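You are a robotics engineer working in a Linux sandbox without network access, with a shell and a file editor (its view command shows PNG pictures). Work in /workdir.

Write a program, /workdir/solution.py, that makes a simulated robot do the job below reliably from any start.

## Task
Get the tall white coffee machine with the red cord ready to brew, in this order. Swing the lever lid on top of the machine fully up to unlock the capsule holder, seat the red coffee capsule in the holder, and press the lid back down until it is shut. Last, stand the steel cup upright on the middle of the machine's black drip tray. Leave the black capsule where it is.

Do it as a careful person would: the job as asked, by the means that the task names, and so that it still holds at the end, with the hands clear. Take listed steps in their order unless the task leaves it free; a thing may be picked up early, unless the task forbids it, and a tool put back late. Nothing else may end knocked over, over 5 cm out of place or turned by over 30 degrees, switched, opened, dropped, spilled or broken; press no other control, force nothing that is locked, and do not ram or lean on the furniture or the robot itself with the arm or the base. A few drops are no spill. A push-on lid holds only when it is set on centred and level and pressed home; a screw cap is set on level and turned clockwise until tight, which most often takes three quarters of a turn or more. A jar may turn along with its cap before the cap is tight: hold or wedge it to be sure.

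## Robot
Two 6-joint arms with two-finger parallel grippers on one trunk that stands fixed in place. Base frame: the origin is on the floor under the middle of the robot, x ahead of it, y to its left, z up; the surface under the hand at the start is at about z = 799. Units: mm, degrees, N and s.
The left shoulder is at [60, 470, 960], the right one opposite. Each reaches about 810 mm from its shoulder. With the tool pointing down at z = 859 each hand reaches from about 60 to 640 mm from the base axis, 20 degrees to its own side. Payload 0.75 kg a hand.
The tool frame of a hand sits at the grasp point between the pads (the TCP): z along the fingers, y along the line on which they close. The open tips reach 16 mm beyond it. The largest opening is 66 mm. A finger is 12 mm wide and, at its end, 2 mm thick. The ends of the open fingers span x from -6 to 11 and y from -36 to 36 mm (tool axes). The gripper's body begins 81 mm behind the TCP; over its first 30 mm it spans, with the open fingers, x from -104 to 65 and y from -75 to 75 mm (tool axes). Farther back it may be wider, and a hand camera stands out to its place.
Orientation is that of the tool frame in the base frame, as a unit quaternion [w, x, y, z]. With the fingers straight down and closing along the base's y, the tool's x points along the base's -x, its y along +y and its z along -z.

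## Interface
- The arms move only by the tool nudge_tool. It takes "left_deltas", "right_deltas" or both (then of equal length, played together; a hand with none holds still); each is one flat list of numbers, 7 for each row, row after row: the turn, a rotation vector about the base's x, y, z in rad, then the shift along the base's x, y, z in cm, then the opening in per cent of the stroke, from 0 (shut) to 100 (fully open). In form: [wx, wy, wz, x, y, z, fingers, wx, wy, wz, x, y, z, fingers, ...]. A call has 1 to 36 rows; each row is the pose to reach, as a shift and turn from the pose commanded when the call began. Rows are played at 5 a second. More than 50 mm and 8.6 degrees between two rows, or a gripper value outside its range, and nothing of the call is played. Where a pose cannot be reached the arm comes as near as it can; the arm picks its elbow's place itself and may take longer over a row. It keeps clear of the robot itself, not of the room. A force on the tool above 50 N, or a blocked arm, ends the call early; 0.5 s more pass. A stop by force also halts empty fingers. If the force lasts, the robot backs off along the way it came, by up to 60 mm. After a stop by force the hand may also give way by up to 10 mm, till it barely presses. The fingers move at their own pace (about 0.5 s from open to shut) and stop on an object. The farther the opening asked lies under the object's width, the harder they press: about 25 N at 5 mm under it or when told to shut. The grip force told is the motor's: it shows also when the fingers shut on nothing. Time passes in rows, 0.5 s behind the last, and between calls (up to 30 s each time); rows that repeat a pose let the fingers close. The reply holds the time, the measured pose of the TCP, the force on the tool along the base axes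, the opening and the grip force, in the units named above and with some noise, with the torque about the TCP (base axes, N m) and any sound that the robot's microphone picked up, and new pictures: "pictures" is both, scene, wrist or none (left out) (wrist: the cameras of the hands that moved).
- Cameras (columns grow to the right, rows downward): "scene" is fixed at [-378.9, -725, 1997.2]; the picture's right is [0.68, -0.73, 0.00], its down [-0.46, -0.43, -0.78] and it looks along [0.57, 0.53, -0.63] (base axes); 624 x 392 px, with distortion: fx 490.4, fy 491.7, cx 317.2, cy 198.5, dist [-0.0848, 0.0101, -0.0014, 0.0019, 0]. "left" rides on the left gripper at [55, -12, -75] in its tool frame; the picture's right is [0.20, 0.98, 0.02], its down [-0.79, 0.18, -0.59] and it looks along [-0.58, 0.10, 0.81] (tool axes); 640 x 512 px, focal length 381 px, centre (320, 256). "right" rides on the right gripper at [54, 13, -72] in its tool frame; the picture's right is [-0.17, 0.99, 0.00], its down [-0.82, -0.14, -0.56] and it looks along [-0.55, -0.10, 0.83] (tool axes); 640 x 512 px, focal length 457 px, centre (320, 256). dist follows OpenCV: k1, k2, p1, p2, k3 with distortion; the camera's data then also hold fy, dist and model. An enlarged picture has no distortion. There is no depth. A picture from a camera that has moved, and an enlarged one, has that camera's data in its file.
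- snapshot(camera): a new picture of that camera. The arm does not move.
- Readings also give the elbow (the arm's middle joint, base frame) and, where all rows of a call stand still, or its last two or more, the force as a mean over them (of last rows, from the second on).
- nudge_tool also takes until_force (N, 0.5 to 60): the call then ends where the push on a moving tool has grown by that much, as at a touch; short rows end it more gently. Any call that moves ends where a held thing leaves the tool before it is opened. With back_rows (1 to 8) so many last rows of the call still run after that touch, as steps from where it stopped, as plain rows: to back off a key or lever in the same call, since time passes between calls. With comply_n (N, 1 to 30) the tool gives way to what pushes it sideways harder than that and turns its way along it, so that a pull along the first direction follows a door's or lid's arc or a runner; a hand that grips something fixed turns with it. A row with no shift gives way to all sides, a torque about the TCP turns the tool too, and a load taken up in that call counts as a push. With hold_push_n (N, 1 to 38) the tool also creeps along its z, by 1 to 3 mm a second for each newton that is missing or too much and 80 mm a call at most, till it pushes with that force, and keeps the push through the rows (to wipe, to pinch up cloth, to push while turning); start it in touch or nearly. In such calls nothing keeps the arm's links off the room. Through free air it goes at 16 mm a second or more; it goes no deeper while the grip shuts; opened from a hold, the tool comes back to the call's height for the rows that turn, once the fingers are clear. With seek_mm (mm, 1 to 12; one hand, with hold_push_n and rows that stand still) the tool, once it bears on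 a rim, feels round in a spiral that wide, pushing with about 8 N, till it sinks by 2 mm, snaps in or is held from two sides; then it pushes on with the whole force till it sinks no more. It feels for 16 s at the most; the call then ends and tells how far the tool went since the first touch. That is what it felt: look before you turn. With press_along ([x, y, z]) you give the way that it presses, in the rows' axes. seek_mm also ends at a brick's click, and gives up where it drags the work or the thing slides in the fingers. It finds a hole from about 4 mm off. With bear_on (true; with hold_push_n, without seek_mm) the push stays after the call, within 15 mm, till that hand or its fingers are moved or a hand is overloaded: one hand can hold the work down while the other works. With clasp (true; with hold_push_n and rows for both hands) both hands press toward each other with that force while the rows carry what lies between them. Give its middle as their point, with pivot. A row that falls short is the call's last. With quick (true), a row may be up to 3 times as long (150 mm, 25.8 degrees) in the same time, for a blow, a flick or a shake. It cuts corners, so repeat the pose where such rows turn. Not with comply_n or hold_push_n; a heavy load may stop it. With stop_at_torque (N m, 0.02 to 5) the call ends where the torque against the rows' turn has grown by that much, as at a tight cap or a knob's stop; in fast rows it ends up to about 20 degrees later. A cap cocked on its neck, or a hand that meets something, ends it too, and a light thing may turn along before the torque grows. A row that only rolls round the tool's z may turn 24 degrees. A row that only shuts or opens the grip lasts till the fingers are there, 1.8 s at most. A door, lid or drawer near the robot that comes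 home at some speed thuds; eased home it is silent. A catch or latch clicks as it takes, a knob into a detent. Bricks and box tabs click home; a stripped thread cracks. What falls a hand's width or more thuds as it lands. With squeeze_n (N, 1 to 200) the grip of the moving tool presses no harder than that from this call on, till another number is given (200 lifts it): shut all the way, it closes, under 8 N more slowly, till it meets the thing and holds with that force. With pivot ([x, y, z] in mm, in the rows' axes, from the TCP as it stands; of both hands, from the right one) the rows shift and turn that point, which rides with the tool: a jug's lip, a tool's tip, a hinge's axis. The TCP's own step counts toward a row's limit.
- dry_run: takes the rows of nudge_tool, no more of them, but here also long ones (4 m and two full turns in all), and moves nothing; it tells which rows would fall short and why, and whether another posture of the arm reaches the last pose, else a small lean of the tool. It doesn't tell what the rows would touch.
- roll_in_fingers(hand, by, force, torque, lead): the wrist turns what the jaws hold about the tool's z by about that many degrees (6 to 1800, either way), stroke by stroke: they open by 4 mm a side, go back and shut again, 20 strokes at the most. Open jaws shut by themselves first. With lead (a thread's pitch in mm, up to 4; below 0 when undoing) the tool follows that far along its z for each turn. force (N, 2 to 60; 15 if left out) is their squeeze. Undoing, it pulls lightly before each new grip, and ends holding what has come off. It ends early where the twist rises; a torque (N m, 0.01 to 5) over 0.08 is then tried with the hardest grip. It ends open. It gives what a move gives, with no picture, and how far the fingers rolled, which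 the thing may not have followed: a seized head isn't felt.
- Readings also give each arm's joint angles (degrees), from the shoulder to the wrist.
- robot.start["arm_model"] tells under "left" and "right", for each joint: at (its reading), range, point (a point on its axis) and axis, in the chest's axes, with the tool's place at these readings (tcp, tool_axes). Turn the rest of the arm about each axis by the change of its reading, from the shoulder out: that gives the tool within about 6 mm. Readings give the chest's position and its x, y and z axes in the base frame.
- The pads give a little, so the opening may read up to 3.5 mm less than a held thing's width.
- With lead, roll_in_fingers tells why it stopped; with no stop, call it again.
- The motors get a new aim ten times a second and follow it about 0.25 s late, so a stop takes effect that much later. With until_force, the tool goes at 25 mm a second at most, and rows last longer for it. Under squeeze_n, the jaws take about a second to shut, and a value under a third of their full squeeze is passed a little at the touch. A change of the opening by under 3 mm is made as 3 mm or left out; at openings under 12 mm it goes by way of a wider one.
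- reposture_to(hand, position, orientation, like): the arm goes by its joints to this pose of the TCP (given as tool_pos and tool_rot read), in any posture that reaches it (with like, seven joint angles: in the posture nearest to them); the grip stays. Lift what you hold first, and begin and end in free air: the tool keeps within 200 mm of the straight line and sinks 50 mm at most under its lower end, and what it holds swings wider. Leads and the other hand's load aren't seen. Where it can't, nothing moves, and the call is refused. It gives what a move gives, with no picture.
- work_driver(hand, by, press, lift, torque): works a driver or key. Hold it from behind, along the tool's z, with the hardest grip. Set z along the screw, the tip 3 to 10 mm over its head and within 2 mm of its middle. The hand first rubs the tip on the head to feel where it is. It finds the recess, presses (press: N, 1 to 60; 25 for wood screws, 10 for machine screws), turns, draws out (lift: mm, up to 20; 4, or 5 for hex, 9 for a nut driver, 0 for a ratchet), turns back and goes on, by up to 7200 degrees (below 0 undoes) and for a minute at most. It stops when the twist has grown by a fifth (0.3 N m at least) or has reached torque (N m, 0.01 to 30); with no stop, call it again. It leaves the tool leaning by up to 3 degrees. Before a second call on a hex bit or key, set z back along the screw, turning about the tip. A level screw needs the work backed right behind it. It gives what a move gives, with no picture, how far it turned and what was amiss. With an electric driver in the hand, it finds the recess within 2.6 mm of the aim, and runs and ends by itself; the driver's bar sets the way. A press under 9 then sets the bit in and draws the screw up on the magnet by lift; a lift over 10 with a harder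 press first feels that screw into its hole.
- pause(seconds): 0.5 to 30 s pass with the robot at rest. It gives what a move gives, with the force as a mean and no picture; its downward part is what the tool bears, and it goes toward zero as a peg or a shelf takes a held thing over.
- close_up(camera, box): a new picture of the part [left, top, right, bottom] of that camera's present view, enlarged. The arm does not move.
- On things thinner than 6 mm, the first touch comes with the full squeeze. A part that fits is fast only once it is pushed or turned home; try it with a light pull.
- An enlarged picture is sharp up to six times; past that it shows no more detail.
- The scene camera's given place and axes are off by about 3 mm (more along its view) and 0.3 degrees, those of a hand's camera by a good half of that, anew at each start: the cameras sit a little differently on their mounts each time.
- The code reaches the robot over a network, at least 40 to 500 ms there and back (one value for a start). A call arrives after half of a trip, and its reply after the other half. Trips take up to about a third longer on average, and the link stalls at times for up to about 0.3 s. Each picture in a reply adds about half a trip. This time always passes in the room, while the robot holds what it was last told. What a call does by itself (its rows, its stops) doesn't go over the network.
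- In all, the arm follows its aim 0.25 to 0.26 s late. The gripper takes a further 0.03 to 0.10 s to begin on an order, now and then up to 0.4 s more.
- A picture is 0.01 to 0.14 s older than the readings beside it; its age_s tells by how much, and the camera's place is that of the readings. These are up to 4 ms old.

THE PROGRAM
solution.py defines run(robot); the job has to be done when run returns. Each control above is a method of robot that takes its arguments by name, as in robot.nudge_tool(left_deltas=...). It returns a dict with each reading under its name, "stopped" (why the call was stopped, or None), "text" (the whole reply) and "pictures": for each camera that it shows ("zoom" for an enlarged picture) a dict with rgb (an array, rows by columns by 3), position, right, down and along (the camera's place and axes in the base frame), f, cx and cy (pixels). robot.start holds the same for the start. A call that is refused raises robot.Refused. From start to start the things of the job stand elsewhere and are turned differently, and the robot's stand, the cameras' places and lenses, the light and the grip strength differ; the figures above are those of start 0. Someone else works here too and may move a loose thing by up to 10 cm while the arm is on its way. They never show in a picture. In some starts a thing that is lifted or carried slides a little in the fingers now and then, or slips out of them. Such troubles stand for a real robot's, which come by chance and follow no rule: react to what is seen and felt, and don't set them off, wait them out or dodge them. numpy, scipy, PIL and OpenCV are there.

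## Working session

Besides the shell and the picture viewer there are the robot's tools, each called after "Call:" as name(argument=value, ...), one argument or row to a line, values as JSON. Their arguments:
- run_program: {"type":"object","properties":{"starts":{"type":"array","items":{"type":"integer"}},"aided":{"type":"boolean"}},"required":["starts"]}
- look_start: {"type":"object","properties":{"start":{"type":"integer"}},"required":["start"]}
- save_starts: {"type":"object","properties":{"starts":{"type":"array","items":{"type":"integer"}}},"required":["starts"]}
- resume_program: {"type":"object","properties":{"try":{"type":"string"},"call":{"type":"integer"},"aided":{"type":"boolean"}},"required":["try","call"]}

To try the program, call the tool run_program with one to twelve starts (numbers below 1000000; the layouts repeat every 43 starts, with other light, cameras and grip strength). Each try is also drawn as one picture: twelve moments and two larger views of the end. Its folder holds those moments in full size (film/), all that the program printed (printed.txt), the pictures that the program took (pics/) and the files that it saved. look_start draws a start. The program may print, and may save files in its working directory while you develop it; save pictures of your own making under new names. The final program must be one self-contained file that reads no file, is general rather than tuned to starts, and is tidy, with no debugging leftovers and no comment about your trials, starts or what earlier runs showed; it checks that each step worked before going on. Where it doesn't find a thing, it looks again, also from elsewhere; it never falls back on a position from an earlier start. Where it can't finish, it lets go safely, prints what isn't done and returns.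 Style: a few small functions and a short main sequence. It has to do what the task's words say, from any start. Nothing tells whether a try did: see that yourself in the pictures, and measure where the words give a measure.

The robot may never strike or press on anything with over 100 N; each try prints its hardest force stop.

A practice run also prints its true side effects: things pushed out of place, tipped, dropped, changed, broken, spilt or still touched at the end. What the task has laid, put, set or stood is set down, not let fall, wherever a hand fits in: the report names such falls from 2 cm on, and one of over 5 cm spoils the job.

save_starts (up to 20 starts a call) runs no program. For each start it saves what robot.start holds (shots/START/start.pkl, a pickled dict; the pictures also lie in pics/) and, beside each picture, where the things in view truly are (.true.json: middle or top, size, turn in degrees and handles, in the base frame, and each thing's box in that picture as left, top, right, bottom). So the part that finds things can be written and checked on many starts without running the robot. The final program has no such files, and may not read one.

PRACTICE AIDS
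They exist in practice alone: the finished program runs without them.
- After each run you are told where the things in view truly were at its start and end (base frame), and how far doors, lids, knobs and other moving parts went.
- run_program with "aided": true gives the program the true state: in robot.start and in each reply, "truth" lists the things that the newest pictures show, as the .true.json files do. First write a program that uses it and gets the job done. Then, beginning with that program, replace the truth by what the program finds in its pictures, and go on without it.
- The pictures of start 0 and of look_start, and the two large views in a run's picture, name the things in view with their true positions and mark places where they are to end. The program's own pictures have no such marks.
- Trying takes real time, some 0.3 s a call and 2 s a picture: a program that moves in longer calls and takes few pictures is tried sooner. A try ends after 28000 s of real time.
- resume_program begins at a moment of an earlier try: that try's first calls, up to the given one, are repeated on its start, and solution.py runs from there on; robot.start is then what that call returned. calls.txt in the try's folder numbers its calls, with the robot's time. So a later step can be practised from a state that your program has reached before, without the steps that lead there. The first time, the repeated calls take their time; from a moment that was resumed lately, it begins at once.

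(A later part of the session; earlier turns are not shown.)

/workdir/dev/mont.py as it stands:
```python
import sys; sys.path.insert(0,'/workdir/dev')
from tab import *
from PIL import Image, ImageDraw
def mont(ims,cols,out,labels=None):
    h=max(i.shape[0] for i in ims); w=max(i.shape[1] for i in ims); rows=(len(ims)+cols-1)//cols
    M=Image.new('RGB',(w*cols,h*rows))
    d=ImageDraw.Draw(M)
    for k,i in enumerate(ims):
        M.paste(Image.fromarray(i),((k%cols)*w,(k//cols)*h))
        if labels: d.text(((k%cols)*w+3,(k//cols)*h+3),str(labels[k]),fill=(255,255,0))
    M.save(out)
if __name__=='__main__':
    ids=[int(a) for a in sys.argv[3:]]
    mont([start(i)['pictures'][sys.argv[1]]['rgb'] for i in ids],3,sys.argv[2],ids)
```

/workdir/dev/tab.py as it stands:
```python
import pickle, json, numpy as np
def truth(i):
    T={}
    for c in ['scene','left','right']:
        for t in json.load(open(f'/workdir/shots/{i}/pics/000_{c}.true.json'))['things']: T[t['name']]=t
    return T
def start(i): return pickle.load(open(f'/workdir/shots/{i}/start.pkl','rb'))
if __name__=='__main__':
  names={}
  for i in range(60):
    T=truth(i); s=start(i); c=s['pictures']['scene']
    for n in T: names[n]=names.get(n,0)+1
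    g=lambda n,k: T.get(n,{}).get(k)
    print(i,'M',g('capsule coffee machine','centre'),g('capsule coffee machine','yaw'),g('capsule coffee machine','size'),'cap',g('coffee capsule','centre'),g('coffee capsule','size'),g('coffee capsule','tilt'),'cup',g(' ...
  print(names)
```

View /workdir/dev/m1.png

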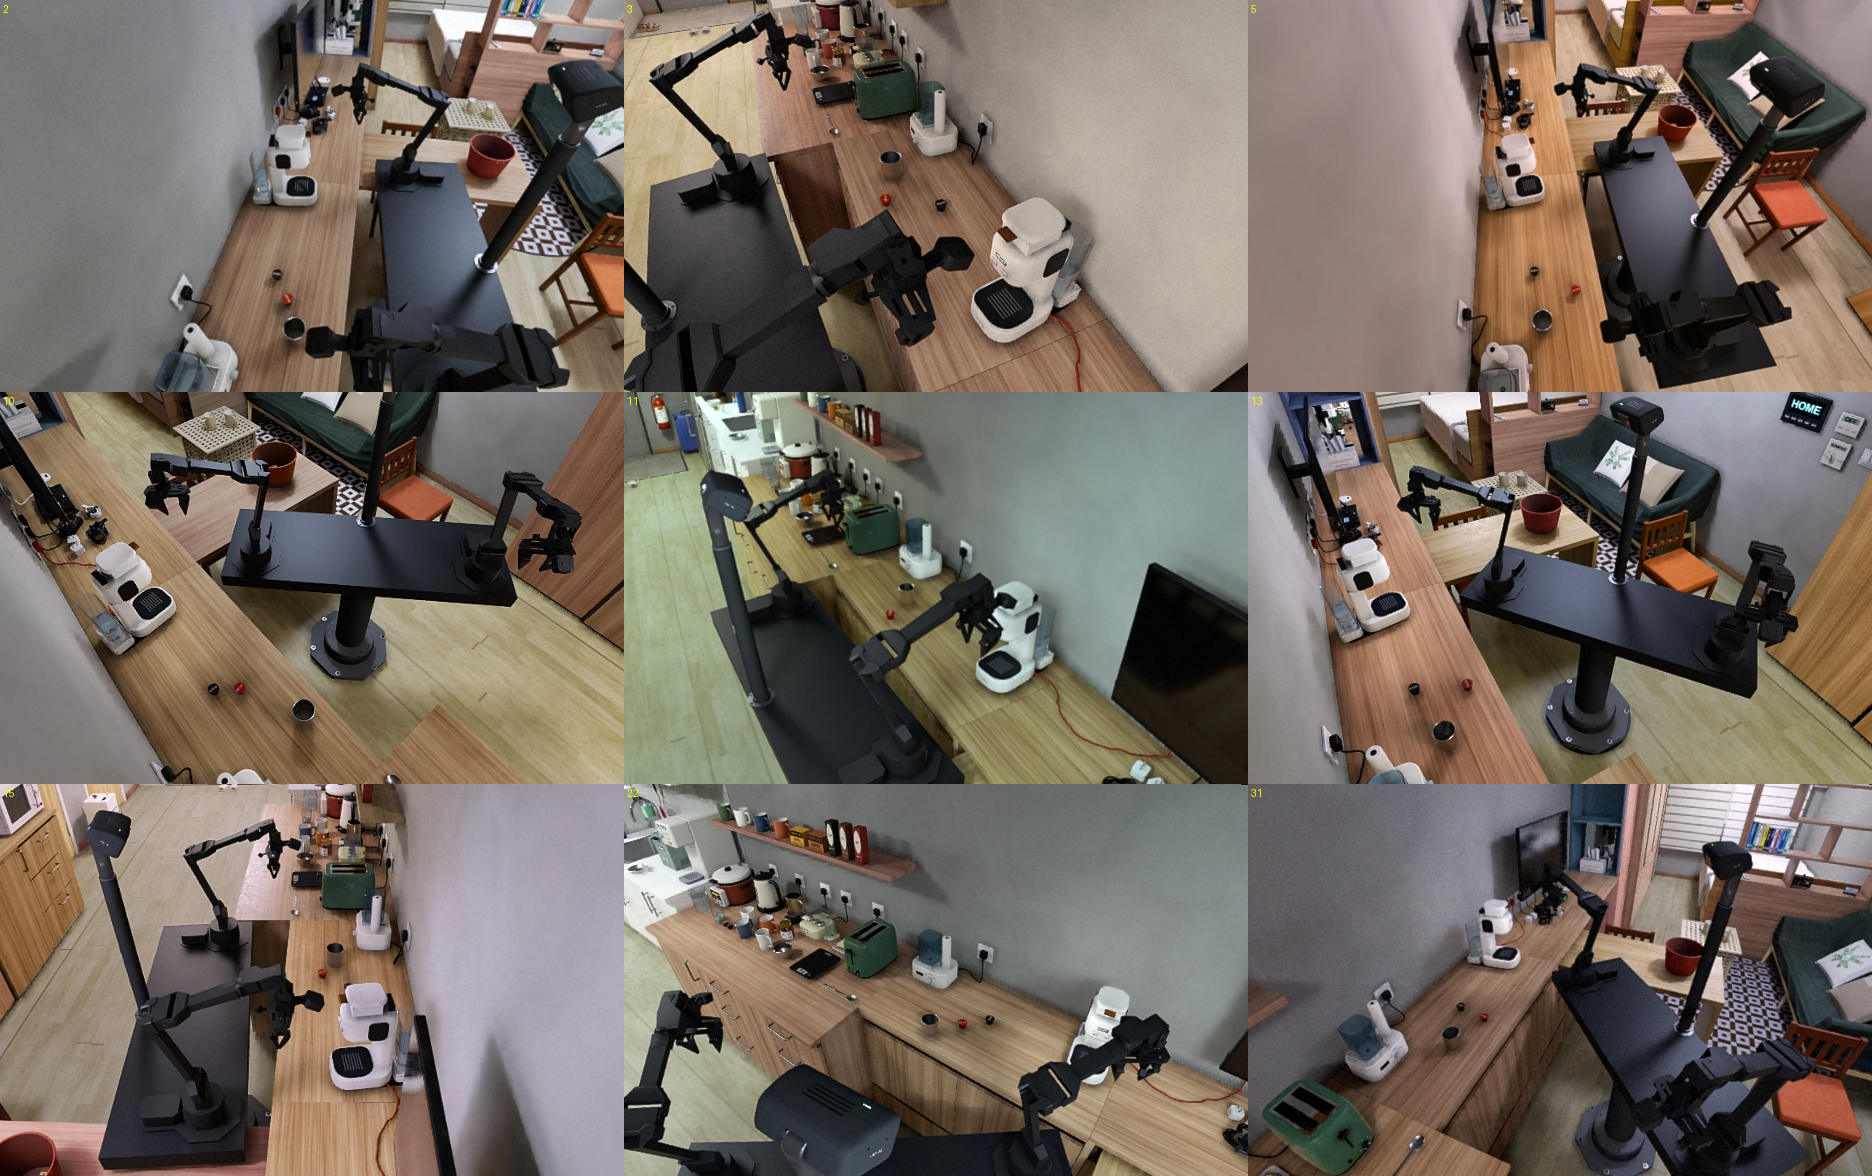

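```bash
cd /workdir && cat > solution.py <<'E'
import numpy as np, pickle
def run(robot):
    T={t['name']:t for t in robot.start['truth']} if isinstance(robot.start['truth'],list) else None
    print(type(robot.start['truth']), robot.start['truth'])
    c=robot.start['pictures']['scene']
    def proj(p):
        d=np.array(p)-c['position']; z=d@c['along']; x,y=d@c['right']/z,d@c['down']/z
        k=c.get('dist',[0]*5); r=x*x+y*y; s=1+k[0]*r+k[1]*r*r
        return c['cx']+c['f']*x*s, c['cy']+c['f']*y*s, z
    tr=robot.start['truth']
    if isinstance(tr,dict): tr=tr.get('things') or tr['scene']
    T={t['name']:t for t in tr}
    for n,s in [('capsule coffee machine',220),('capsule lid',110),('coffee capsule',60),('steel cup',80)]:
        u,v,z=proj(T[n]['centre']); h=s*c['f']/z
        r=robot.close_up(camera='scene',box=[int(u-h),int(v-h),int(u+h),int(v+h)])
        z=r['pictures']['zoom']
        print(n,{a:(b if a!='rgb' else b.shape) for a,b in z.items()}, list(r.keys()))
    print(r['text'])
    print([a for a in dir(robot) if not a.startswith('_')])
E
```

```text
(no output)
```

Call:
run_program(
  starts=[1,44,0],
  aided=true,
)

```text
start 1: the program ran to its end; ended at 0 s after 4 calls; force stops 0; side effects: none; picture: runs/005_start1/film.png
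truly, at the start (base frame, mm): capsule lid middle [544.0, -338.0, 1145.0], turned to -0.0 degrees (shut 0.0, open 100.0); coffee capsule middle [382.0, 125.0, 814.0], turned -39.0 degrees; capsule holder top [539.0, -340.0, 1106.0], turned -84.0 degrees; steel cup middle [459.0, 399.0, 839.0], turned -127.0 degrees; coffee machine drip tray top [512.0, -342.0, 868.0], turned -84.0 degrees; long coffee key middle [474.0, -364.0, 1044.0], slid to -0.0 (shut 0.0, open 2.0); espresso key middle [470.0, -329.0, 1044.0], slid to -0.0 (shut 0.0, open 2.0); capsule coffee machine middle [589.0, -334.0, 963.0], turned -84.0 degrees; humidifier mist dial middle [592.0, 443.0, 843.0], turned to 0.0 degrees (shut 0.0, open 120.0); humidifier tank middle [678.0, 494.0, 956.0], turned -92.0 degrees; long spoon middle [318.0, 768.0, 803.0], turned 178.0 degrees
truly, at the end (base frame, mm): capsule lid middle [544.0, -338.0, 1145.0], turned to -0.0 degrees (shut 0.0, open 100.0); coffee capsule middle [382.0, 125.0, 814.0], turned -39.0 degrees; capsule holder top [539.0, -340.0, 1106.0], turned -84.0 degrees; steel cup middle [459.0, 399.0, 839.0], turned -127.0 degrees; coffee machine drip tray top [512.0, -342.0, 868.0], turned -84.0 degrees; long coffee key middle [474.0, -364.0, 1044.0], slid to -0.0 (shut 0.0, open 2.0); espresso key middle [470.0, -329.0, 1044.0], slid to -0.0 (shut 0.0, open 2.0); capsule coffee machine middle [589.0, -334.0, 963.0], turned -84.0 degrees; humidifier mist dial middle [592.0, 443.0, 843.0], turned to 0.0 degrees (shut 0.0, open 120.0); humidifier tank middle [678.0, 494.0, 956.0], turned -92.0 degrees; long spoon middle [318.0, 768.0, 803.0], turned 178.0 degrees
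truly, parts that move: capsule lid turns from 0 (shut) to 100 (open) degrees: -0 at the start, -0 to -0 on the way, -0 at the end; long coffee key slides from 0 (shut) to 2 (open) mm: -0 at the start, -0 to -0 on the way, -0 at the end; espresso key slides from 0 (shut) to 2 (open) mm: -0 at the start, -0 to -0 on the way, -0 at the end; humidifier mist dial turns from 0 (shut) to 120 (open) degrees: 0 at the start, 0 to 0 on the way, 0 at the end
 -364.0, 1044.0], 'handles': [[471.0, -365.0, 1044.0]], 'moves': 'slides', 'axis': [0.99, 0.1, 0.0], 'now': -0.0, 'shut_open': [0.0, 2.0]}, {'name': 'espresso key', 'centre': [470.0, -329.0, 1044.0], 'handles': [[468.0, -329.0, 1044.0]], 'moves': 'slides', 'axis': [0.99, 0.1, 0.0], 'now': -0.0, 'shut_open': [0.0, 2.0]}, {'name': 'capsule coffee machine', 'centre': [589.0, -334.0, 963.0], 'size': [150.0, 290.0, 325.0], 'yaw': -84.0, 'tilt': 0, 'foot_top_z': [801.0, 1126.0]}, {'name': 'humidifier mist dial', 'centre': [592.0, 443.0, 843.0], 'handles': [[590.0, 443.0, 843.0]], 'moves': 'turns', 'axis': [1.0, -0.04, 0.0], 'pivot': [601.0, 442.0, 843.0], 'now': 0.0, 'shut_open': [0.0, 120.0]}, {'name': 'humidifier tank', 'centre': [678.0, 494.0, 956.0], 'size': [96.0, 96.0, 140.0], 'yaw': -92.0, 'tilt': 0, 'foot_top_z': [886.0, 1026.0]}, {'name': 'long spoon', 'centre': [318.0, 768.0, 803.0], 'size': [40.0, 209.0, 8.0], 'yaw': 178.0, 'tilt': 1, 'foot_top_z': [797.0, 809.0]}]
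capsule coffee machine {'position': array([-204.1, -406.3, 1839. ]), 'right': array([ 0.5105, -0.8599,  0.    ]), 'down': array([-0.5988, -0.3555, -0.7177]), 'along': array([ 0.6171,  0.3664, -0.6964]), 'f': 977.1, 'cx': 11.7, 'cy': 83.0, 'age_s': 0.075, 'rgb': (388, 624, 3)} ['stopped', 'text', '2.08 times; it has an f, cx and cy of its own', 'truth', 'pictures']
capsule lid {'position': array([-204.1, -406.3, 1839. ]), 'right': array([ 0.5105, -0.8599,  0.    ]), 'down': array([-0.5988, -0.3555, -0.7177]), 'along': array([ 0.6171,  0.3664, -0.6964]), 'f': 1689.6, 'cx': -251.1, 'cy': 150.6, 'age_s': 0.062, 'rgb': (388, 624, 3)} ['stopped', 'text', '3.60 times; it has an f, cx and cy of its own', 'truth', 'pictures']
coffee capsule {'position': array([-204.1, -406.3, 1839. ]), 'right': array([ 0.5105, -0.8599,  0.    ]), 'down': array([-0.5988, -0.3555, -0.7177]), 'along': array([ 0.6171,  0.3664, -0.6964]), 'f': 4132.6, 'cx': 828.2, 'cy': -434.2, 'age_s': 0.095, 'rgb': (388, 624, 3)} ['stopped', 'text', '8.80 times; it has an f, cx and cy of its own', 'truth', 'pictures']
steel cup {'position': array([-204.1, -406.3, 1839. ]), 'right': array([ 0.5105, -0.8599,  0.    ]), 'down': array([-0.5988, -0.3555, -0.7177]), 'along': array([ 0.6171,  0.3664, -0.6964]), 'f': 3440.6, 'cx': 1186.9, 'cy': 113.4, 'age_s': 0.082, 'rgb': (388, 624, 3)} ['stopped', 'text', '7.32 times; it has an f, cx and cy of its own', 'truth', 'pictures']
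7.32 times; it has an f, cx and cy of its own
['Refused', 'start']

start 44: the program ran to its end; ended at 1 s after 4 calls; force stops 0; side effects: none; picture: runs/005_start44/film.png
truly, at the start (base frame, mm): capsule lid middle [544.0, -338.0, 1145.0], turned to -0.0 degrees (shut 0.0, open 100.0); coffee capsule middle [382.0, 125.0, 814.0], turned -39.0 degrees; capsule holder top [539.0, -340.0, 1106.0], turned -84.0 degrees; steel cup middle [459.0, 399.0, 839.0], turned -127.0 degrees; coffee machine drip tray top [512.0, -342.0, 868.0], turned -84.0 degrees; capsule coffee machine middle [589.0, -334.0, 963.0], turned -84.0 degrees; humidifier mist dial middle [592.0, 443.0, 843.0], turned to 0.0 degrees (shut 0.0, open 120.0); humidifier tank middle [678.0, 494.0, 956.0], turned -92.0 degrees; long spoon middle [318.0, 768.0, 803.0], turned 178.0 degrees
truly, at the end (base frame, mm): capsule lid middle [544.0, -338.0, 1145.0], turned to -0.0 degrees (shut 0.0, open 100.0); coffee capsule middle [382.0, 125.0, 814.0], turned -39.0 degrees; capsule holder top [539.0, -340.0, 1106.0], turned -84.0 degrees; steel cup middle [459.0, 399.0, 839.0], turned -127.0 degrees; coffee machine drip tray top [512.0, -342.0, 868.0], turned -84.0 degrees; long coffee key middle [474.0, -364.0, 1044.0], slid to -0.0 (shut 0.0, open 2.0); capsule coffee machine middle [589.0, -334.0, 963.0], turned -84.0 degrees; humidifier mist dial middle [592.0, 443.0, 843.0], turned to 0.0 degrees (shut 0.0, open 120.0); humidifier tank middle [678.0, 494.0, 956.0], turned -92.0 degrees; long spoon middle [318.0, 768.0, 803.0], turned 178.0 degrees
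truly, parts that move: capsule lid turns from 0 (shut) to 100 (open) degrees: -0 at the start, -0 to -0 on the way, -0 at the end; humidifier mist dial turns from 0 (shut) to 120 (open) degrees: 0 at the start, 0 to 0 on the way, 0 at the end; espresso key slides from 0 (shut) to 2 (open) mm: -0 at the start, -0 to -0 on the way, -0 at the end; television power key slides from 0 (shut) to 2 (open) mm: -0 at the start, -0 to -0 on the way, -0 at the end; long coffee key slides from 0 (shut) to 2 (open) mm: -0 at the start, -0 to -0 on the way, -0 at the end
', 'top': [539.0, -340.0, 1106.0], 'size': [44.0, 44.0], 'yaw': -84.0}, {'name': 'steel cup', 'centre': [459.0, 399.0, 839.0], 'size': [69.0, 65.0, 77.0], 'yaw': -127.0, 'tilt': 0, 'foot_top_z': [801.0, 877.0]}, {'name': 'coffee machine drip tray', 'top': [512.0, -342.0, 868.0], 'size': [120.0, 116.0], 'yaw': -84.0}, {'name': 'capsule coffee machine', 'centre': [589.0, -334.0, 963.0], 'size': [150.0, 290.0, 325.0], 'yaw': -84.0, 'tilt': 0, 'foot_top_z': [801.0, 1126.0]}, {'name': 'humidifier mist dial', 'centre': [592.0, 443.0, 843.0], 'handles': [[590.0, 443.0, 843.0]], 'moves': 'turns', 'axis': [1.0, -0.04, 0.0], 'pivot': [601.0, 442.0, 843.0], 'now': 0.0, 'shut_open': [0.0, 120.0]}, {'name': 'humidifier tank', 'centre': [678.0, 494.0, 956.0], 'size': [96.0, 96.0, 140.0], 'yaw': -92.0, 'tilt': 0, 'foot_top_z': [886.0, 1026.0]}, {'name': 'long spoon', 'centre': [318.0, 768.0, 803.0], 'size': [40.0, 209.0, 8.0], 'yaw': 178.0, 'tilt': 1, 'foot_top_z': [797.0, 809.0]}]
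capsule coffee machine {'position': array([ 660.4,  782.3, 1690.7]), 'right': array([-0.933 ,  0.3599,  0.    ]), 'down': array([ 0.2212,  0.5736, -0.7887]), 'along': array([-0.2839, -0.7359, -0.6148]), 'f': 1106.0, 'cx': 605.6, 'cy': 268.6, 'age_s': 0.122, 'rgb': (388, 624, 3)} ['stopped', 'text', '3.44 times; it has an f, cx and cy of its own', 'truth', 'pictures']
capsule lid {'position': array([ 660.4,  782.3, 1690.7]), 'right': array([-0.933 ,  0.3599,  0.    ]), 'down': array([ 0.2212,  0.5736, -0.7887]), 'along': array([-0.2839, -0.7359, -0.6148]), 'f': 2016.4, 'cx': 815.6, 'cy': 602.7, 'age_s': 0.109, 'rgb': (388, 624, 3)} ['stopped', 'text', '6.28 times; it has an f, cx and cy of its own', 'truth', 'pictures']
coffee capsule {'position': array([ 660.4,  782.3, 1690.7]), 'right': array([-0.933 ,  0.3599,  0.    ]), 'down': array([ 0.2212,  0.5736, -0.7887]), 'along': array([-0.2839, -0.7359, -0.6148]), 'f': 3505.5, 'cx': 245.0, 'cy': -602.8, 'age_s': 0.106, 'rgb': (388, 624, 3)} ['stopped', 'text', '10.92 times; it has an f, cx and cy of its own', 'truth', 'pictures']
steel cup {'position': array([ 660.4,  782.3, 1690.7]), 'right': array([-0.933 ,  0.3599,  0.    ]), 'down': array([ 0.2212,  0.5736, -0.7887]), 'along': array([-0.2839, -0.7359, -0.6148]), 'f': 1958.1, 'cx': 200.9, 'cy': -730.2, 'age_s': 0.116, 'rgb': (388, 624, 3)} ['stopped', 'text', '6.10 times; it has an f, cx and cy of its own', 'truth', 'pictures']
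6.10 times; it has an f, cx and cy of its own
['Refused', 'start']

start 0: the program ran to its end; ended at 0 s after 4 calls; force stops 0; side effects: none; picture: runs/005_start0/film.png
truly, at the start (base frame, mm): capsule lid middle [554.0, -216.0, 1143.0], turned to -0.0 degrees (shut 0.0, open 100.0); coffee capsule middle [471.0, 359.0, 813.0], turned -3.0 degrees; steel cup middle [413.0, 546.0, 839.0], turned 108.0 degrees; coffee machine drip tray top [522.0, -217.0, 866.0], turned -88.0 degrees; long coffee key middle [482.0, -236.0, 1042.0], slid to -0.0 (shut 0.0, open 2.0); television power key middle [575.0, -612.0, 1064.0], slid to -0.0 (shut 0.0, open 2.0); espresso key middle [481.0, -200.0, 1042.0], slid to -0.0 (shut 0.0, open 2.0); capsule coffee machine middle [599.0, -215.0, 962.0], turned -88.0 degrees
truly, at the end (base frame, mm): capsule lid middle [554.0, -216.0, 1143.0], turned to -0.0 degrees (shut 0.0, open 100.0); coffee capsule middle [471.0, 359.0, 813.0], turned -3.0 degrees; steel cup middle [413.0, 546.0, 839.0], turned 108.0 degrees; coffee machine drip tray top [522.0, -217.0, 866.0], turned -88.0 degrees; long coffee key middle [482.0, -236.0, 1042.0], slid to -0.0 (shut 0.0, open 2.0); television power key middle [575.0, -612.0, 1064.0], slid to -0.0 (shut 0.0, open 2.0); espresso key middle [481.0, -200.0, 1042.0], slid to -0.0 (shut 0.0, open 2.0); capsule coffee machine middle [599.0, -215.0, 962.0], turned -88.0 degrees
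truly, parts that move: capsule lid turns from 0 (shut) to 100 (open) degrees: -0 at the start, -0 to -0 on the way, -0 at the end; long coffee key slides from 0 (shut) to 2 (open) mm: -0 at the start, -0 to -0 on the way, -0 at the end; television power key slides from 0 (shut) to 2 (open) mm: -0 at the start, -0 to -0 on the way, -0 at the end; espresso key slides from 0 (shut) to 2 (open) mm: -0 at the start, -0 to -0 on the way, -0 at the end
z': [799.0, 827.0]}, {'name': 'steel cup', 'centre': [413.0, 546.0, 839.0], 'size': [78.0, 74.0, 80.0], 'yaw': 108.0, 'tilt': 0, 'foot_top_z': [799.0, 879.0]}, {'name': 'coffee machine drip tray', 'top': [522.0, -217.0, 866.0], 'size': [120.0, 116.0], 'yaw': -88.0}, {'name': 'long coffee key', 'centre': [482.0, -236.0, 1042.0], 'handles': [[480.0, -236.0, 1042.0]], 'moves': 'slides', 'axis': [1.0, 0.03, 0.0], 'now': -0.0, 'shut_open': [0.0, 2.0]}, {'name': 'television power key', 'centre': [575.0, -612.0, 1064.0], 'handles': [[575.0, -609.0, 1064.0]], 'moves': 'slides', 'axis': [-0.13, -0.99, 0.0], 'now': -0.0, 'shut_open': [0.0, 2.0]}, {'name': 'espresso key', 'centre': [481.0, -200.0, 1042.0], 'handles': [[479.0, -200.0, 1042.0]], 'moves': 'slides', 'axis': [1.0, 0.03, 0.0], 'now': -0.0, 'shut_open': [0.0, 2.0]}, {'name': 'capsule coffee machine', 'centre': [599.0, -215.0, 962.0], 'size': [150.0, 290.0, 325.0], 'yaw': -88.0, 'tilt': 0, 'foot_top_z': [799.0, 1124.0]}]
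capsule coffee machine {'position': array([-378.9, -725. , 1997.2]), 'right': array([ 0.6819, -0.7315,  0.    ]), 'down': array([-0.46  , -0.4288, -0.7775]), 'along': array([ 0.5687,  0.5301, -0.6289]), 'f': 1290.4, 'cx': 54.1, 'cy': 75.1, 'age_s': 0.018, 'rgb': (388, 624, 3)} ['stopped', 'text', '2.63 times; it has an f, cx and cy of its own', 'truth', 'pictures']
capsule lid {'position': array([-378.9, -725. , 1997.2]), 'right': array([ 0.6819, -0.7315,  0.    ]), 'down': array([-0.46  , -0.4288, -0.7775]), 'along': array([ 0.5687,  0.5301, -0.6289]), 'f': 2372.7, 'cx': -153.6, 'cy': 167.0, 'age_s': 0.021, 'rgb': (388, 624, 3)} ['stopped', 'text', '4.84 times; it has an f, cx and cy of its own', 'truth', 'pictures']
coffee capsule {'position': array([-378.9, -725. , 1997.2]), 'right': array([ 0.6819, -0.7315,  0.    ]), 'down': array([-0.46  , -0.4288, -0.7775]), 'along': array([ 0.5687,  0.5301, -0.6289]), 'f': 5761.4, 'cx': 1003.0, 'cy': -6.2, 'age_s': 0.025, 'rgb': (388, 624, 3)} ['stopped', 'text', '11.75 times; it has an f, cx and cy of its own', 'truth', 'pictures']
steel cup {'position': array([-378.9, -725. , 1997.2]), 'right': array([ 0.6819, -0.7315,  0.    ]), 'down': array([-0.46  , -0.4288, -0.7775]), 'along': array([ 0.5687,  0.5301, -0.6289]), 'f': 4512.5, 'cx': 1266.6, 'cy': 216.7, 'age_s': 0.029, 'rgb': (388, 624, 3)} ['stopped', 'text', '9.20 times; it has an f, cx and cy of its own', 'truth', 'pictures']
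9.20 times; it has an f, cx and cy of its own
['Refused', 'start']
```

```bash
cd /workdir && ls runs/005_start1 runs/005_start1/* && cat runs/005_start1/calls.txt && cat > dev/mf.py <<'E'
import sys; sys.path.insert(0,'/workdir/dev')
from mont import *
out=sys.argv[1]; cols=int(sys.argv[2]); fs=sys.argv[3:]
mont([np.array(Image.open(f).convert('RGB')) for f in fs],cols,out,[ '/'.join(f.split('/')[-3:]) for f in fs])
E
python3 dev/mf.py dev/m1.png 3 $(for k in 1 2 3 4; do ls runs/005_start{1,44,0}/pics/00${k}*.png; done)
```

```text
runs/005_start1/calls.txt
runs/005_start1/film.png
runs/005_start1/printed.txt
runs/005_start1/solution.py

runs/005_start1:
calls.txt
film
film.png
pics
printed.txt
solution.py

runs/005_start1/film:
00_0s.png
01_0s.png
02_0s.png
03_0s.png
04_0s.png
05_0s.png
06_0s.png
07_0s.png
08_0s.png
09_0s.png
10_0s.png
11_0s.png

runs/005_start1/pics:
000_left.json
000_left.png
000_right.json
000_right.png
000_scene.json
000_scene.png
001_zoom.json
001_zoom.png
002_zoom.json
002_zoom.png
003_zoom.json
003_zoom.png
004_zoom.json
004_zoom.png
1 0.1 s close_up
2 0.2 s close_up
3 0.3 s close_up
4 0.4 s close_up
```

View /workdir/dev/m1.png

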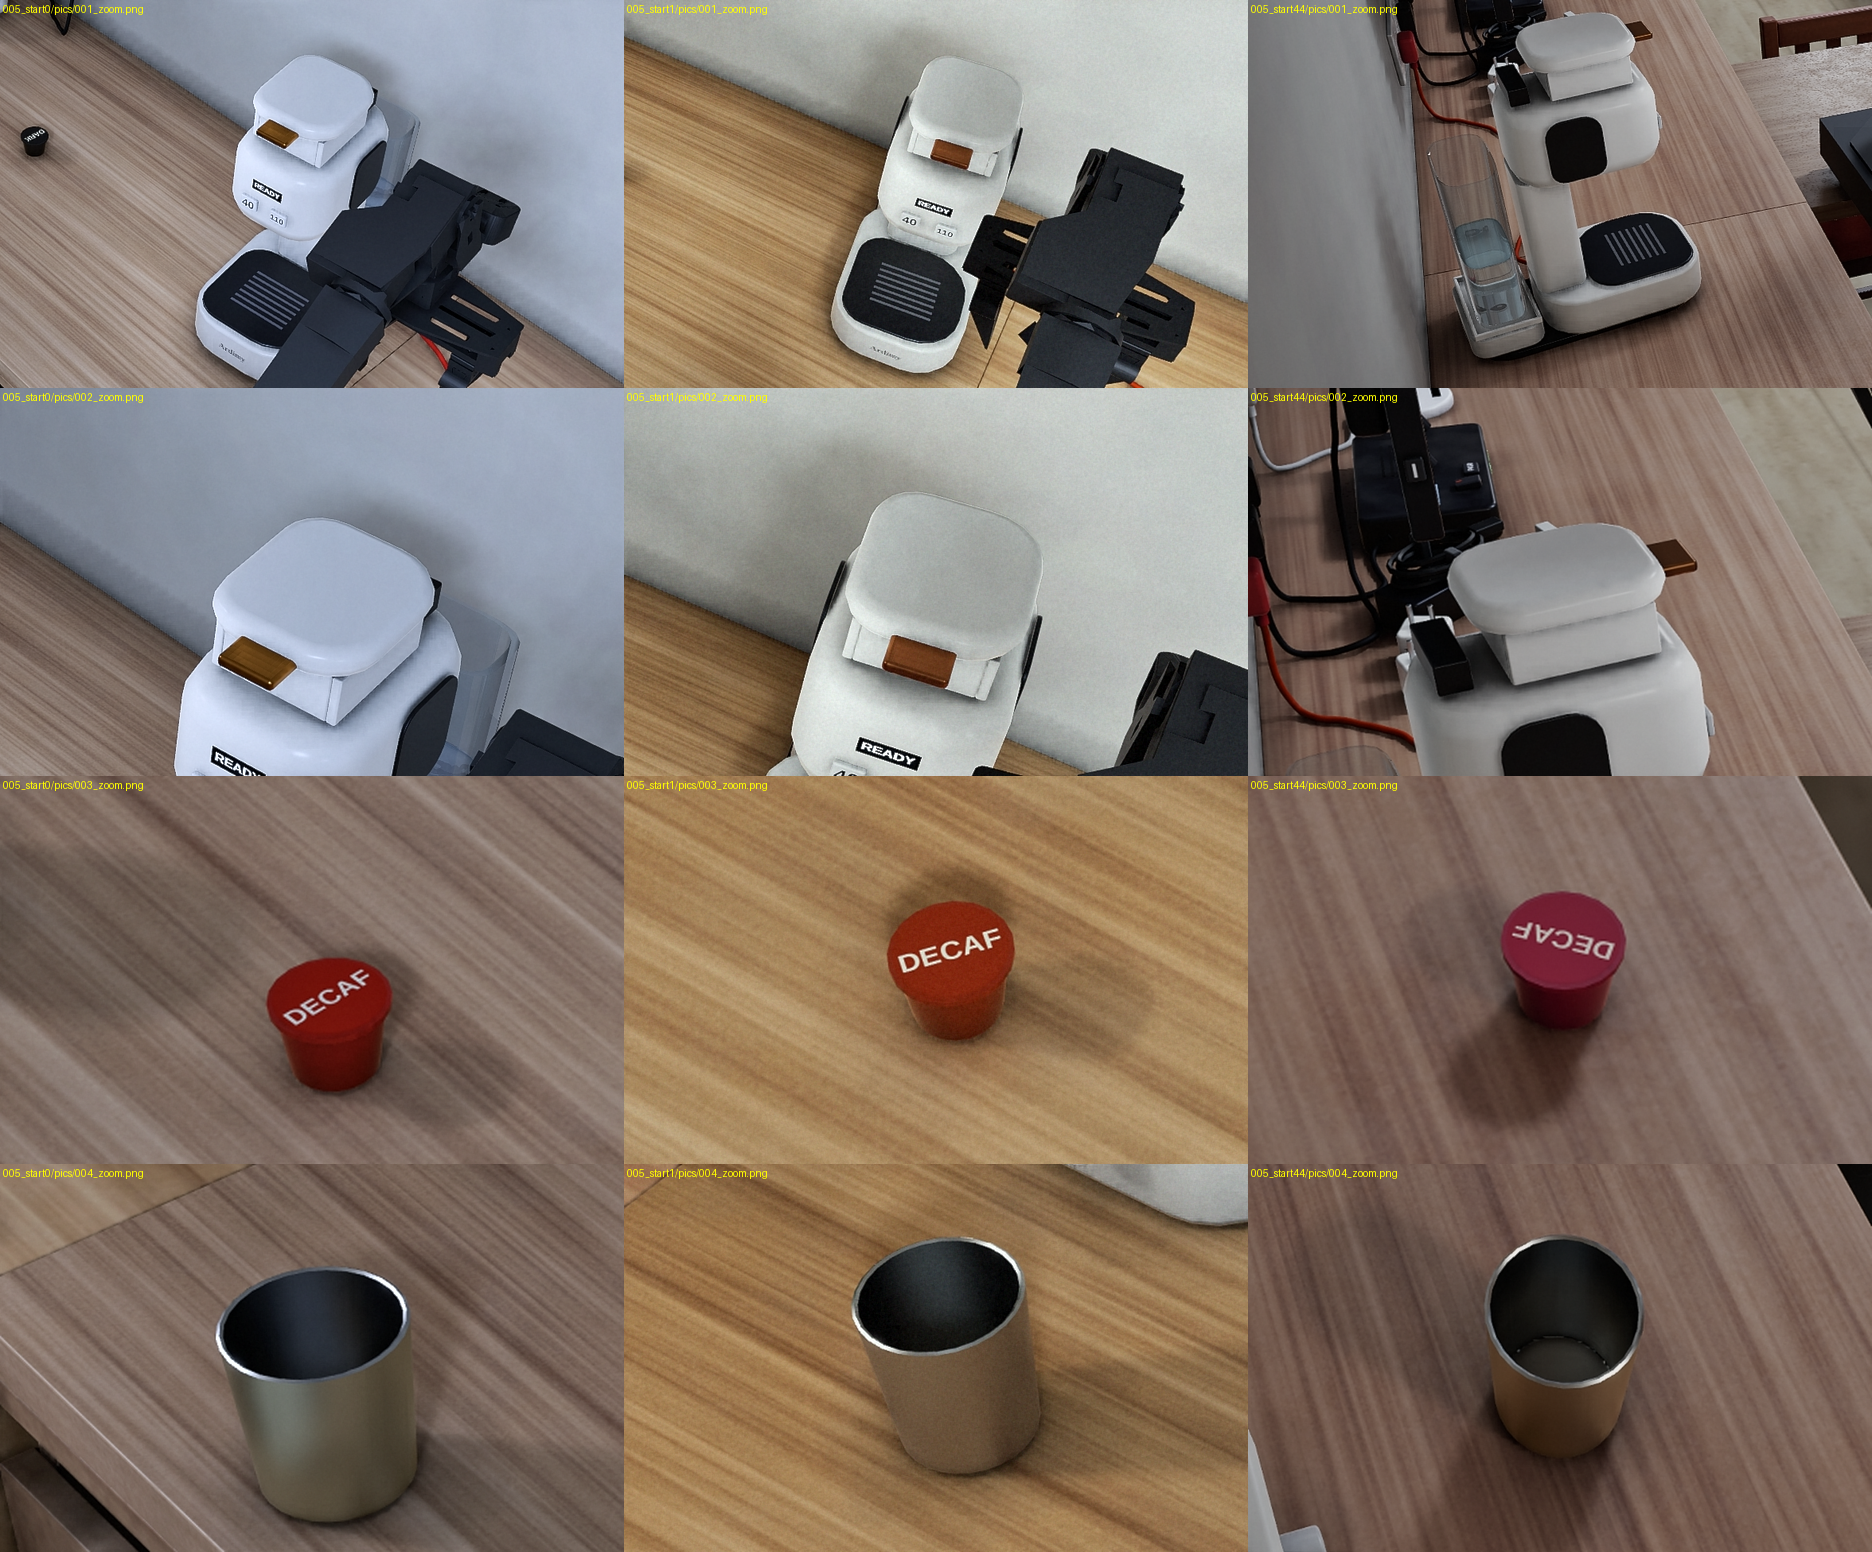

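```bash
cd /workdir && cat > dev/lib0.py <<'E'
import numpy as np, pickle, cv2
from scipy.spatial.transform import Rotation as Rot
LOG=[]
def rz(a): return Rot.from_euler('z',a,degrees=True).as_matrix()
def ry(a): return Rot.from_euler('y',a,degrees=True).as_matrix()
def aim(yaw,pitch,roll=0): return rz(yaw)@ry(90+pitch)@rz(roll)
def proj(c,p):
    d=np.array(p)-c['position']; z=d@c['along']; x,y=d@c['right']/z,d@c['down']/z
    k=c.get('dist',[0]*5); r=x*x+y*y; s=1+k[0]*r+k[1]*r*r
    return c['cx']+c['f']*x*s, c['cy']+c['f']*y*s, z
def note(*a):
    open('log.txt','a').write(' '.join(str(np.round(x,1)) if isinstance(x,(np.ndarray,float)) else str(x) for x in a)+'\n')
def keep(tag,r,**k):
    LOG.append(dict(tag=tag,r=r,**k)); pickle.dump(LOG,open('log.pkl','wb'))
class Arm:
    def __init__(s,robot,side):
        s.robot,s.side=robot,side; s.grip=100; s.read(robot.start)
        s.sh=np.array([60,470 if side=='left' else -470,960.])
    def read(s,r):
        s.r=r; s.p=np.array(r[s.side+'_tool_pos']); q=r[s.side+'_tool_rot']
        s.R=Rot.from_quat([*q[1:],q[0]]).as_matrix(); s.F=np.array(r[s.side+'_contact_force']); s.gap=r[s.side+'_finger_gap']; s.q=np.array(r[s.side+'_joint angles'])
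    def radial(s,p): return np.degrees(np.arctan2(p[1]-s.sh[1],p[0]-s.sh[0]))
    def path(s,poses,step=30,grip=None,hold=0,**kw):
        if grip is not None: s.grip=grip
        rows=[]; p0,R0=s.p,s.R
        for p,R in poses:
            w=Rot.from_matrix(R@R0.T).as_rotvec()
            n=max(1,int(np.ceil(max(np.linalg.norm(p-p0)/step,np.degrees(np.linalg.norm(w))/7))))
            for k in range(1,n+1):
                Rk=Rot.from_rotvec(w*k/n).as_matrix()@R0
                rows.append([*Rot.from_matrix(Rk@s.R.T).as_rotvec(),*((p0+(p-p0)*k/n-s.p)/10),s.grip])
            p0,R0=np.array(p,float),R
        rows+=[rows[-1]]*hold
        rows=np.array(rows)
        while len(rows):
            r=s.robot.nudge_tool(**{s.side+'_deltas':[float(x) for x in rows[:36].ravel()]},**kw)
            last=rows[:36][-1].copy(); rows=rows[36:]
            if len(rows):
                rows[:,3:6]-=last[3:6]; rows[:,:3]=(Rot.from_rotvec(rows[:,:3])*Rot.from_rotvec(last[:3]).inv()).as_rotvec()
            if r['stopped']: break
        s.read(r)
        note(s.side,'t',r['time_s'],'to',p0,'err',s.p-p0,np.degrees(Rot.from_matrix(s.R@R0.T).as_rotvec()),'F',s.F,'q',s.q,'gap',s.gap,r['stopped'] or '',{k:v for k,v in r.items() if not k.startswith(('left_','right_','chest','time','text','stopped','truth','pictures'))} or '')
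        return r
    def go(s,p,R,fix=0,**kw):
        r=s.path([(np.array(p,float),R)],**kw)
        for _ in range(fix): r=s.path([(np.array(p,float),R)])
        return r
    def snap(s,tag):
        r=s.robot.snapshot(camera=s.side); keep(tag,r,p=s.p,R=s.R,q=s.q); return r
def zoom(robot,p,size,tag,**k):
    c=robot.start['pictures']['scene']; u,v,z=proj(c,p); h=size*c['f']/z
    b=[max(0,u-h),max(0,v-h),min(624,u+h),min(392,v+h)]
    r=robot.close_up(camera='scene',box=[int(x) for x in b]); keep(tag,r,**k); return r
def truth(r): return {t['name']:t for t in r['truth']}
def mframe(T):
    m=T['capsule coffee machine']; yaw=m['yaw']+90; o=np.array([*m['centre'][:2],m['foot_top_z'][0]])
    return yaw,(lambda u,v,z: o+rz(yaw)@np.array([u,v,z]))
E
cat > dev/e2.py <<'E'
def run(robot):
    T=truth(robot.start); yaw,M=mframe(T); a=Arm(robot,'right')
    keep('start',robot.start)
    # look at the machine
    for k,(u,v,z,pitch) in enumerate([(-300,-40,360,90),(-280,0,250,75),(-220,0,200,70),(-250,0,400,60),(-200,0,330,30)]):
        p=M(u,v,z); a.go(p,aim(a.radial(p),pitch),fix=1); a.snap(f'look{k}')
        zoom(robot,a.p-60*a.R[:,2],130,f'grip{k}',p=a.p,R=a.R,q=a.q)
    p=M(-200,0,325); R=aim(a.radial(p),0)
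    a.go(p,R,fix=1,grip=0); zoom(robot,a.p-60*a.R[:,2],130,'grip5',p=a.p,R=a.R,q=a.q)
    def tip(ang,r=142,off=-20):
        c,s=np.cos(np.radians(ang)),np.sin(np.radians(ang))
        h=11+off
        p=M(25-r*c+h*s,0,335+r*s+h*c); R=aim(a.radial(p),0); return p-16*R[:,2],R
    a.go(*tip(0,132),fix=1,step=10); a.snap('under'); zoom(robot,M(-60,0,350),130,'under')
    for a0,a1 in [(0,30),(30,60),(60,90),(90,108)]:
        a.path([tip(x,132,-10) for x in np.linspace(a0,a1,11)[1:]],step=10,hold=2)
        r=zoom(robot,M(-60,0,380),150,f'lid{a1}'); note('lid',truth(r).get('capsule lid',{}).get('now'))
    a.go(a.p-80*a.R[:,2],a.R)
    for k,(u,v,z,pitch) in enumerate([(-150,0,450,30),(-170,0,420,70),(-160,0,400,90),(-110,0,370,75),(-80,0,350,60)]):
        p=M(u,v,z); a.go(p,aim(a.radial(p),pitch),fix=1,grip=100); r=a.snap(f'open{k}'); note('lid',truth(r).get('capsule lid',{}).get('now'))
    p=M(-300,-60,400); a.go(p,aim(a.radial(p),80))
    zoom(robot,M(-50,0,305),60,'holder'); zoom(robot,M(-30,0,380),150,'holder2')
E
cat dev/lib0.py dev/e2.py > solution.py
```

```text
(no output)
```

Call:
run_program(
  starts=[29],
  aided=true,
)

```text
start 29: the program crashed; ended at 2 s after 3 calls; force stops 0; side effects: none; picture: runs/006_start29/film.png
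truly, at the start (base frame, mm): capsule lid middle [610.0, -377.0, 1153.0], turned to -0.0 degrees (shut 0.0, open 100.0); coffee capsule middle [443.0, 254.0, 822.0], turned 157.0 degrees; capsule holder top [605.0, -377.0, 1114.0], turned -87.0 degrees; steel cup middle [502.0, 355.0, 846.0], turned 42.0 degrees; coffee machine drip tray top [578.0, -379.0, 876.0], turned -87.0 degrees; long coffee key middle [539.0, -399.0, 1052.0], slid to -0.0 (shut 0.0, open 2.0); espresso key middle [537.0, -363.0, 1052.0], slid to -0.0 (shut 0.0, open 2.0); capsule coffee machine middle [655.0, -375.0, 971.0], turned -87.0 degrees; long spoon middle [443.0, 741.0, 811.0], turned 175.0 degrees
truly, at the end (base frame, mm): capsule lid middle [610.0, -377.0, 1153.0], turned to -0.0 degrees (shut 0.0, open 100.0); coffee capsule middle [443.0, 254.0, 822.0], turned 157.0 degrees; capsule holder top [605.0, -377.0, 1114.0], turned -87.0 degrees; steel cup middle [502.0, 355.0, 846.0], turned 42.0 degrees; coffee machine drip tray top [578.0, -379.0, 876.0], turned -87.0 degrees; long coffee key middle [539.0, -399.0, 1052.0], slid to -0.0 (shut 0.0, open 2.0); espresso key middle [537.0, -363.0, 1052.0], slid to -0.0 (shut 0.0, open 2.0); capsule coffee machine middle [655.0, -375.0, 971.0], turned -87.0 degrees; long spoon middle [443.0, 741.0, 811.0], turned 175.0 degrees
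truly, parts that move: capsule lid turns from 0 (shut) to 100 (open) degrees: -0 at the start, -0 to -0 on the way, -0 at the end; long coffee key slides from 0 (shut) to 2 (open) mm: -0 at the start, -0 to -0 on the way, -0 at the end; espresso key slides from 0 (shut) to 2 (open) mm: -0 at the start, -0 to -0 on the way, -0 at the end
Traceback (most recent call last):
  File "solution.py", line 64, in run
    zoom(robot,a.p-60*a.R[:,2],130,f'grip{k}',p=a.p,R=a.R,q=a.q)
    ~~~~^^^^^^^^^^^^^^^^^^^^^^^^^^^^^^^^^^^^^^^^^^^^^^^^^^^^^^^^
TypeError: zoom() got multiple values for argument 'p'
```

```bash
cd /workdir && sed -i 's/def zoom(robot,p,size/def zoom(robot,at,size/; s/u,v,z=proj(c,p); h=size/u,v,z=proj(c,at); h=size/' dev/lib0.py && cat dev/lib0.py dev/e2.py > solution.py; ls runs/006_start29; cat runs/006_start29/log.txt
```

```text
calls.txt
film
film.png
log.pkl
log.txt
pics
printed.txt
solution.py
right t 1.2 to [ 357.5 -430.6 1169. ] err [-3.1 -1.3 -1.2] [ 0.1  0.  -0.4] F [-11.7  -1.6 -13.8] q [ 7.300e+00 -8.400e+00  0.000e+00  7.860e+01  1.000e-01  1.099e+02
  2.000e-01] gap 66.0  {"right joints allow a turn about the tool's z of": [170.0, -170.0]}
right t 2.0 to [ 357.5 -430.6 1169. ] err [0.9 0.5 0.2] [-0.   0.1 -0.1] F [-12.1  -3.4 -14.4] q [ 7.600e+00 -7.400e+00  0.000e+00  7.710e+01  0.000e+00  1.105e+02
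  1.000e-01] gap 66.0  {"right joints allow a turn about the tool's z of": [170.0, -170.0]}
```

Call:
run_program(
  starts=[29],
  aided=true,
)

```text
start 29: the program ran to its end; ended at 50 s after 54 calls; force stops 0; side effects: none; picture: runs/007_start29/film.png
truly, at the start (base frame, mm): capsule lid middle [610.0, -377.0, 1153.0], turned to -0.0 degrees (shut 0.0, open 100.0); coffee capsule middle [443.0, 254.0, 822.0], turned 157.0 degrees; capsule holder top [605.0, -377.0, 1114.0], turned -87.0 degrees; steel cup middle [502.0, 355.0, 846.0], turned 42.0 degrees; coffee machine drip tray top [578.0, -379.0, 876.0], turned -87.0 degrees; long coffee key middle [539.0, -399.0, 1052.0], slid to -0.0 (shut 0.0, open 2.0); espresso key middle [537.0, -363.0, 1052.0], slid to -0.0 (shut 0.0, open 2.0); capsule coffee machine middle [655.0, -375.0, 971.0], turned -87.0 degrees; long spoon middle [443.0, 741.0, 811.0], turned 175.0 degrees
truly, at the end (base frame, mm): capsule lid middle [676.0, -373.0, 1214.0], turned to 79.0 degrees (shut 0.0, open 100.0); coffee capsule middle [443.0, 254.0, 822.0], turned 157.0 degrees; capsule holder top [605.0, -377.0, 1114.0], turned -87.0 degrees; steel cup middle [502.0, 355.0, 846.0], turned 42.0 degrees; coffee machine drip tray top [578.0, -378.0, 876.0], turned -87.0 degrees; long coffee key middle [538.0, -398.0, 1052.0], slid to -0.0 (shut 0.0, open 2.0); espresso key middle [537.0, -362.0, 1052.0], slid to -0.0 (shut 0.0, open 2.0); capsule coffee machine middle [655.0, -375.0, 971.0], turned -87.0 degrees; long spoon middle [443.0, 741.0, 811.0], turned 175.0 degrees
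truly, parts that move: capsule lid turns from 0 (shut) to 100 (open) degrees: -0 at the start, -0 to 100 on the way, 79 at the end; long coffee key slides from 0 (shut) to 2 (open) mm: -0 at the start, -0 to -0 on the way, -0 at the end; espresso key slides from 0 (shut) to 2 (open) mm: -0 at the start, -0 to -0 on the way, -0 at the end
```

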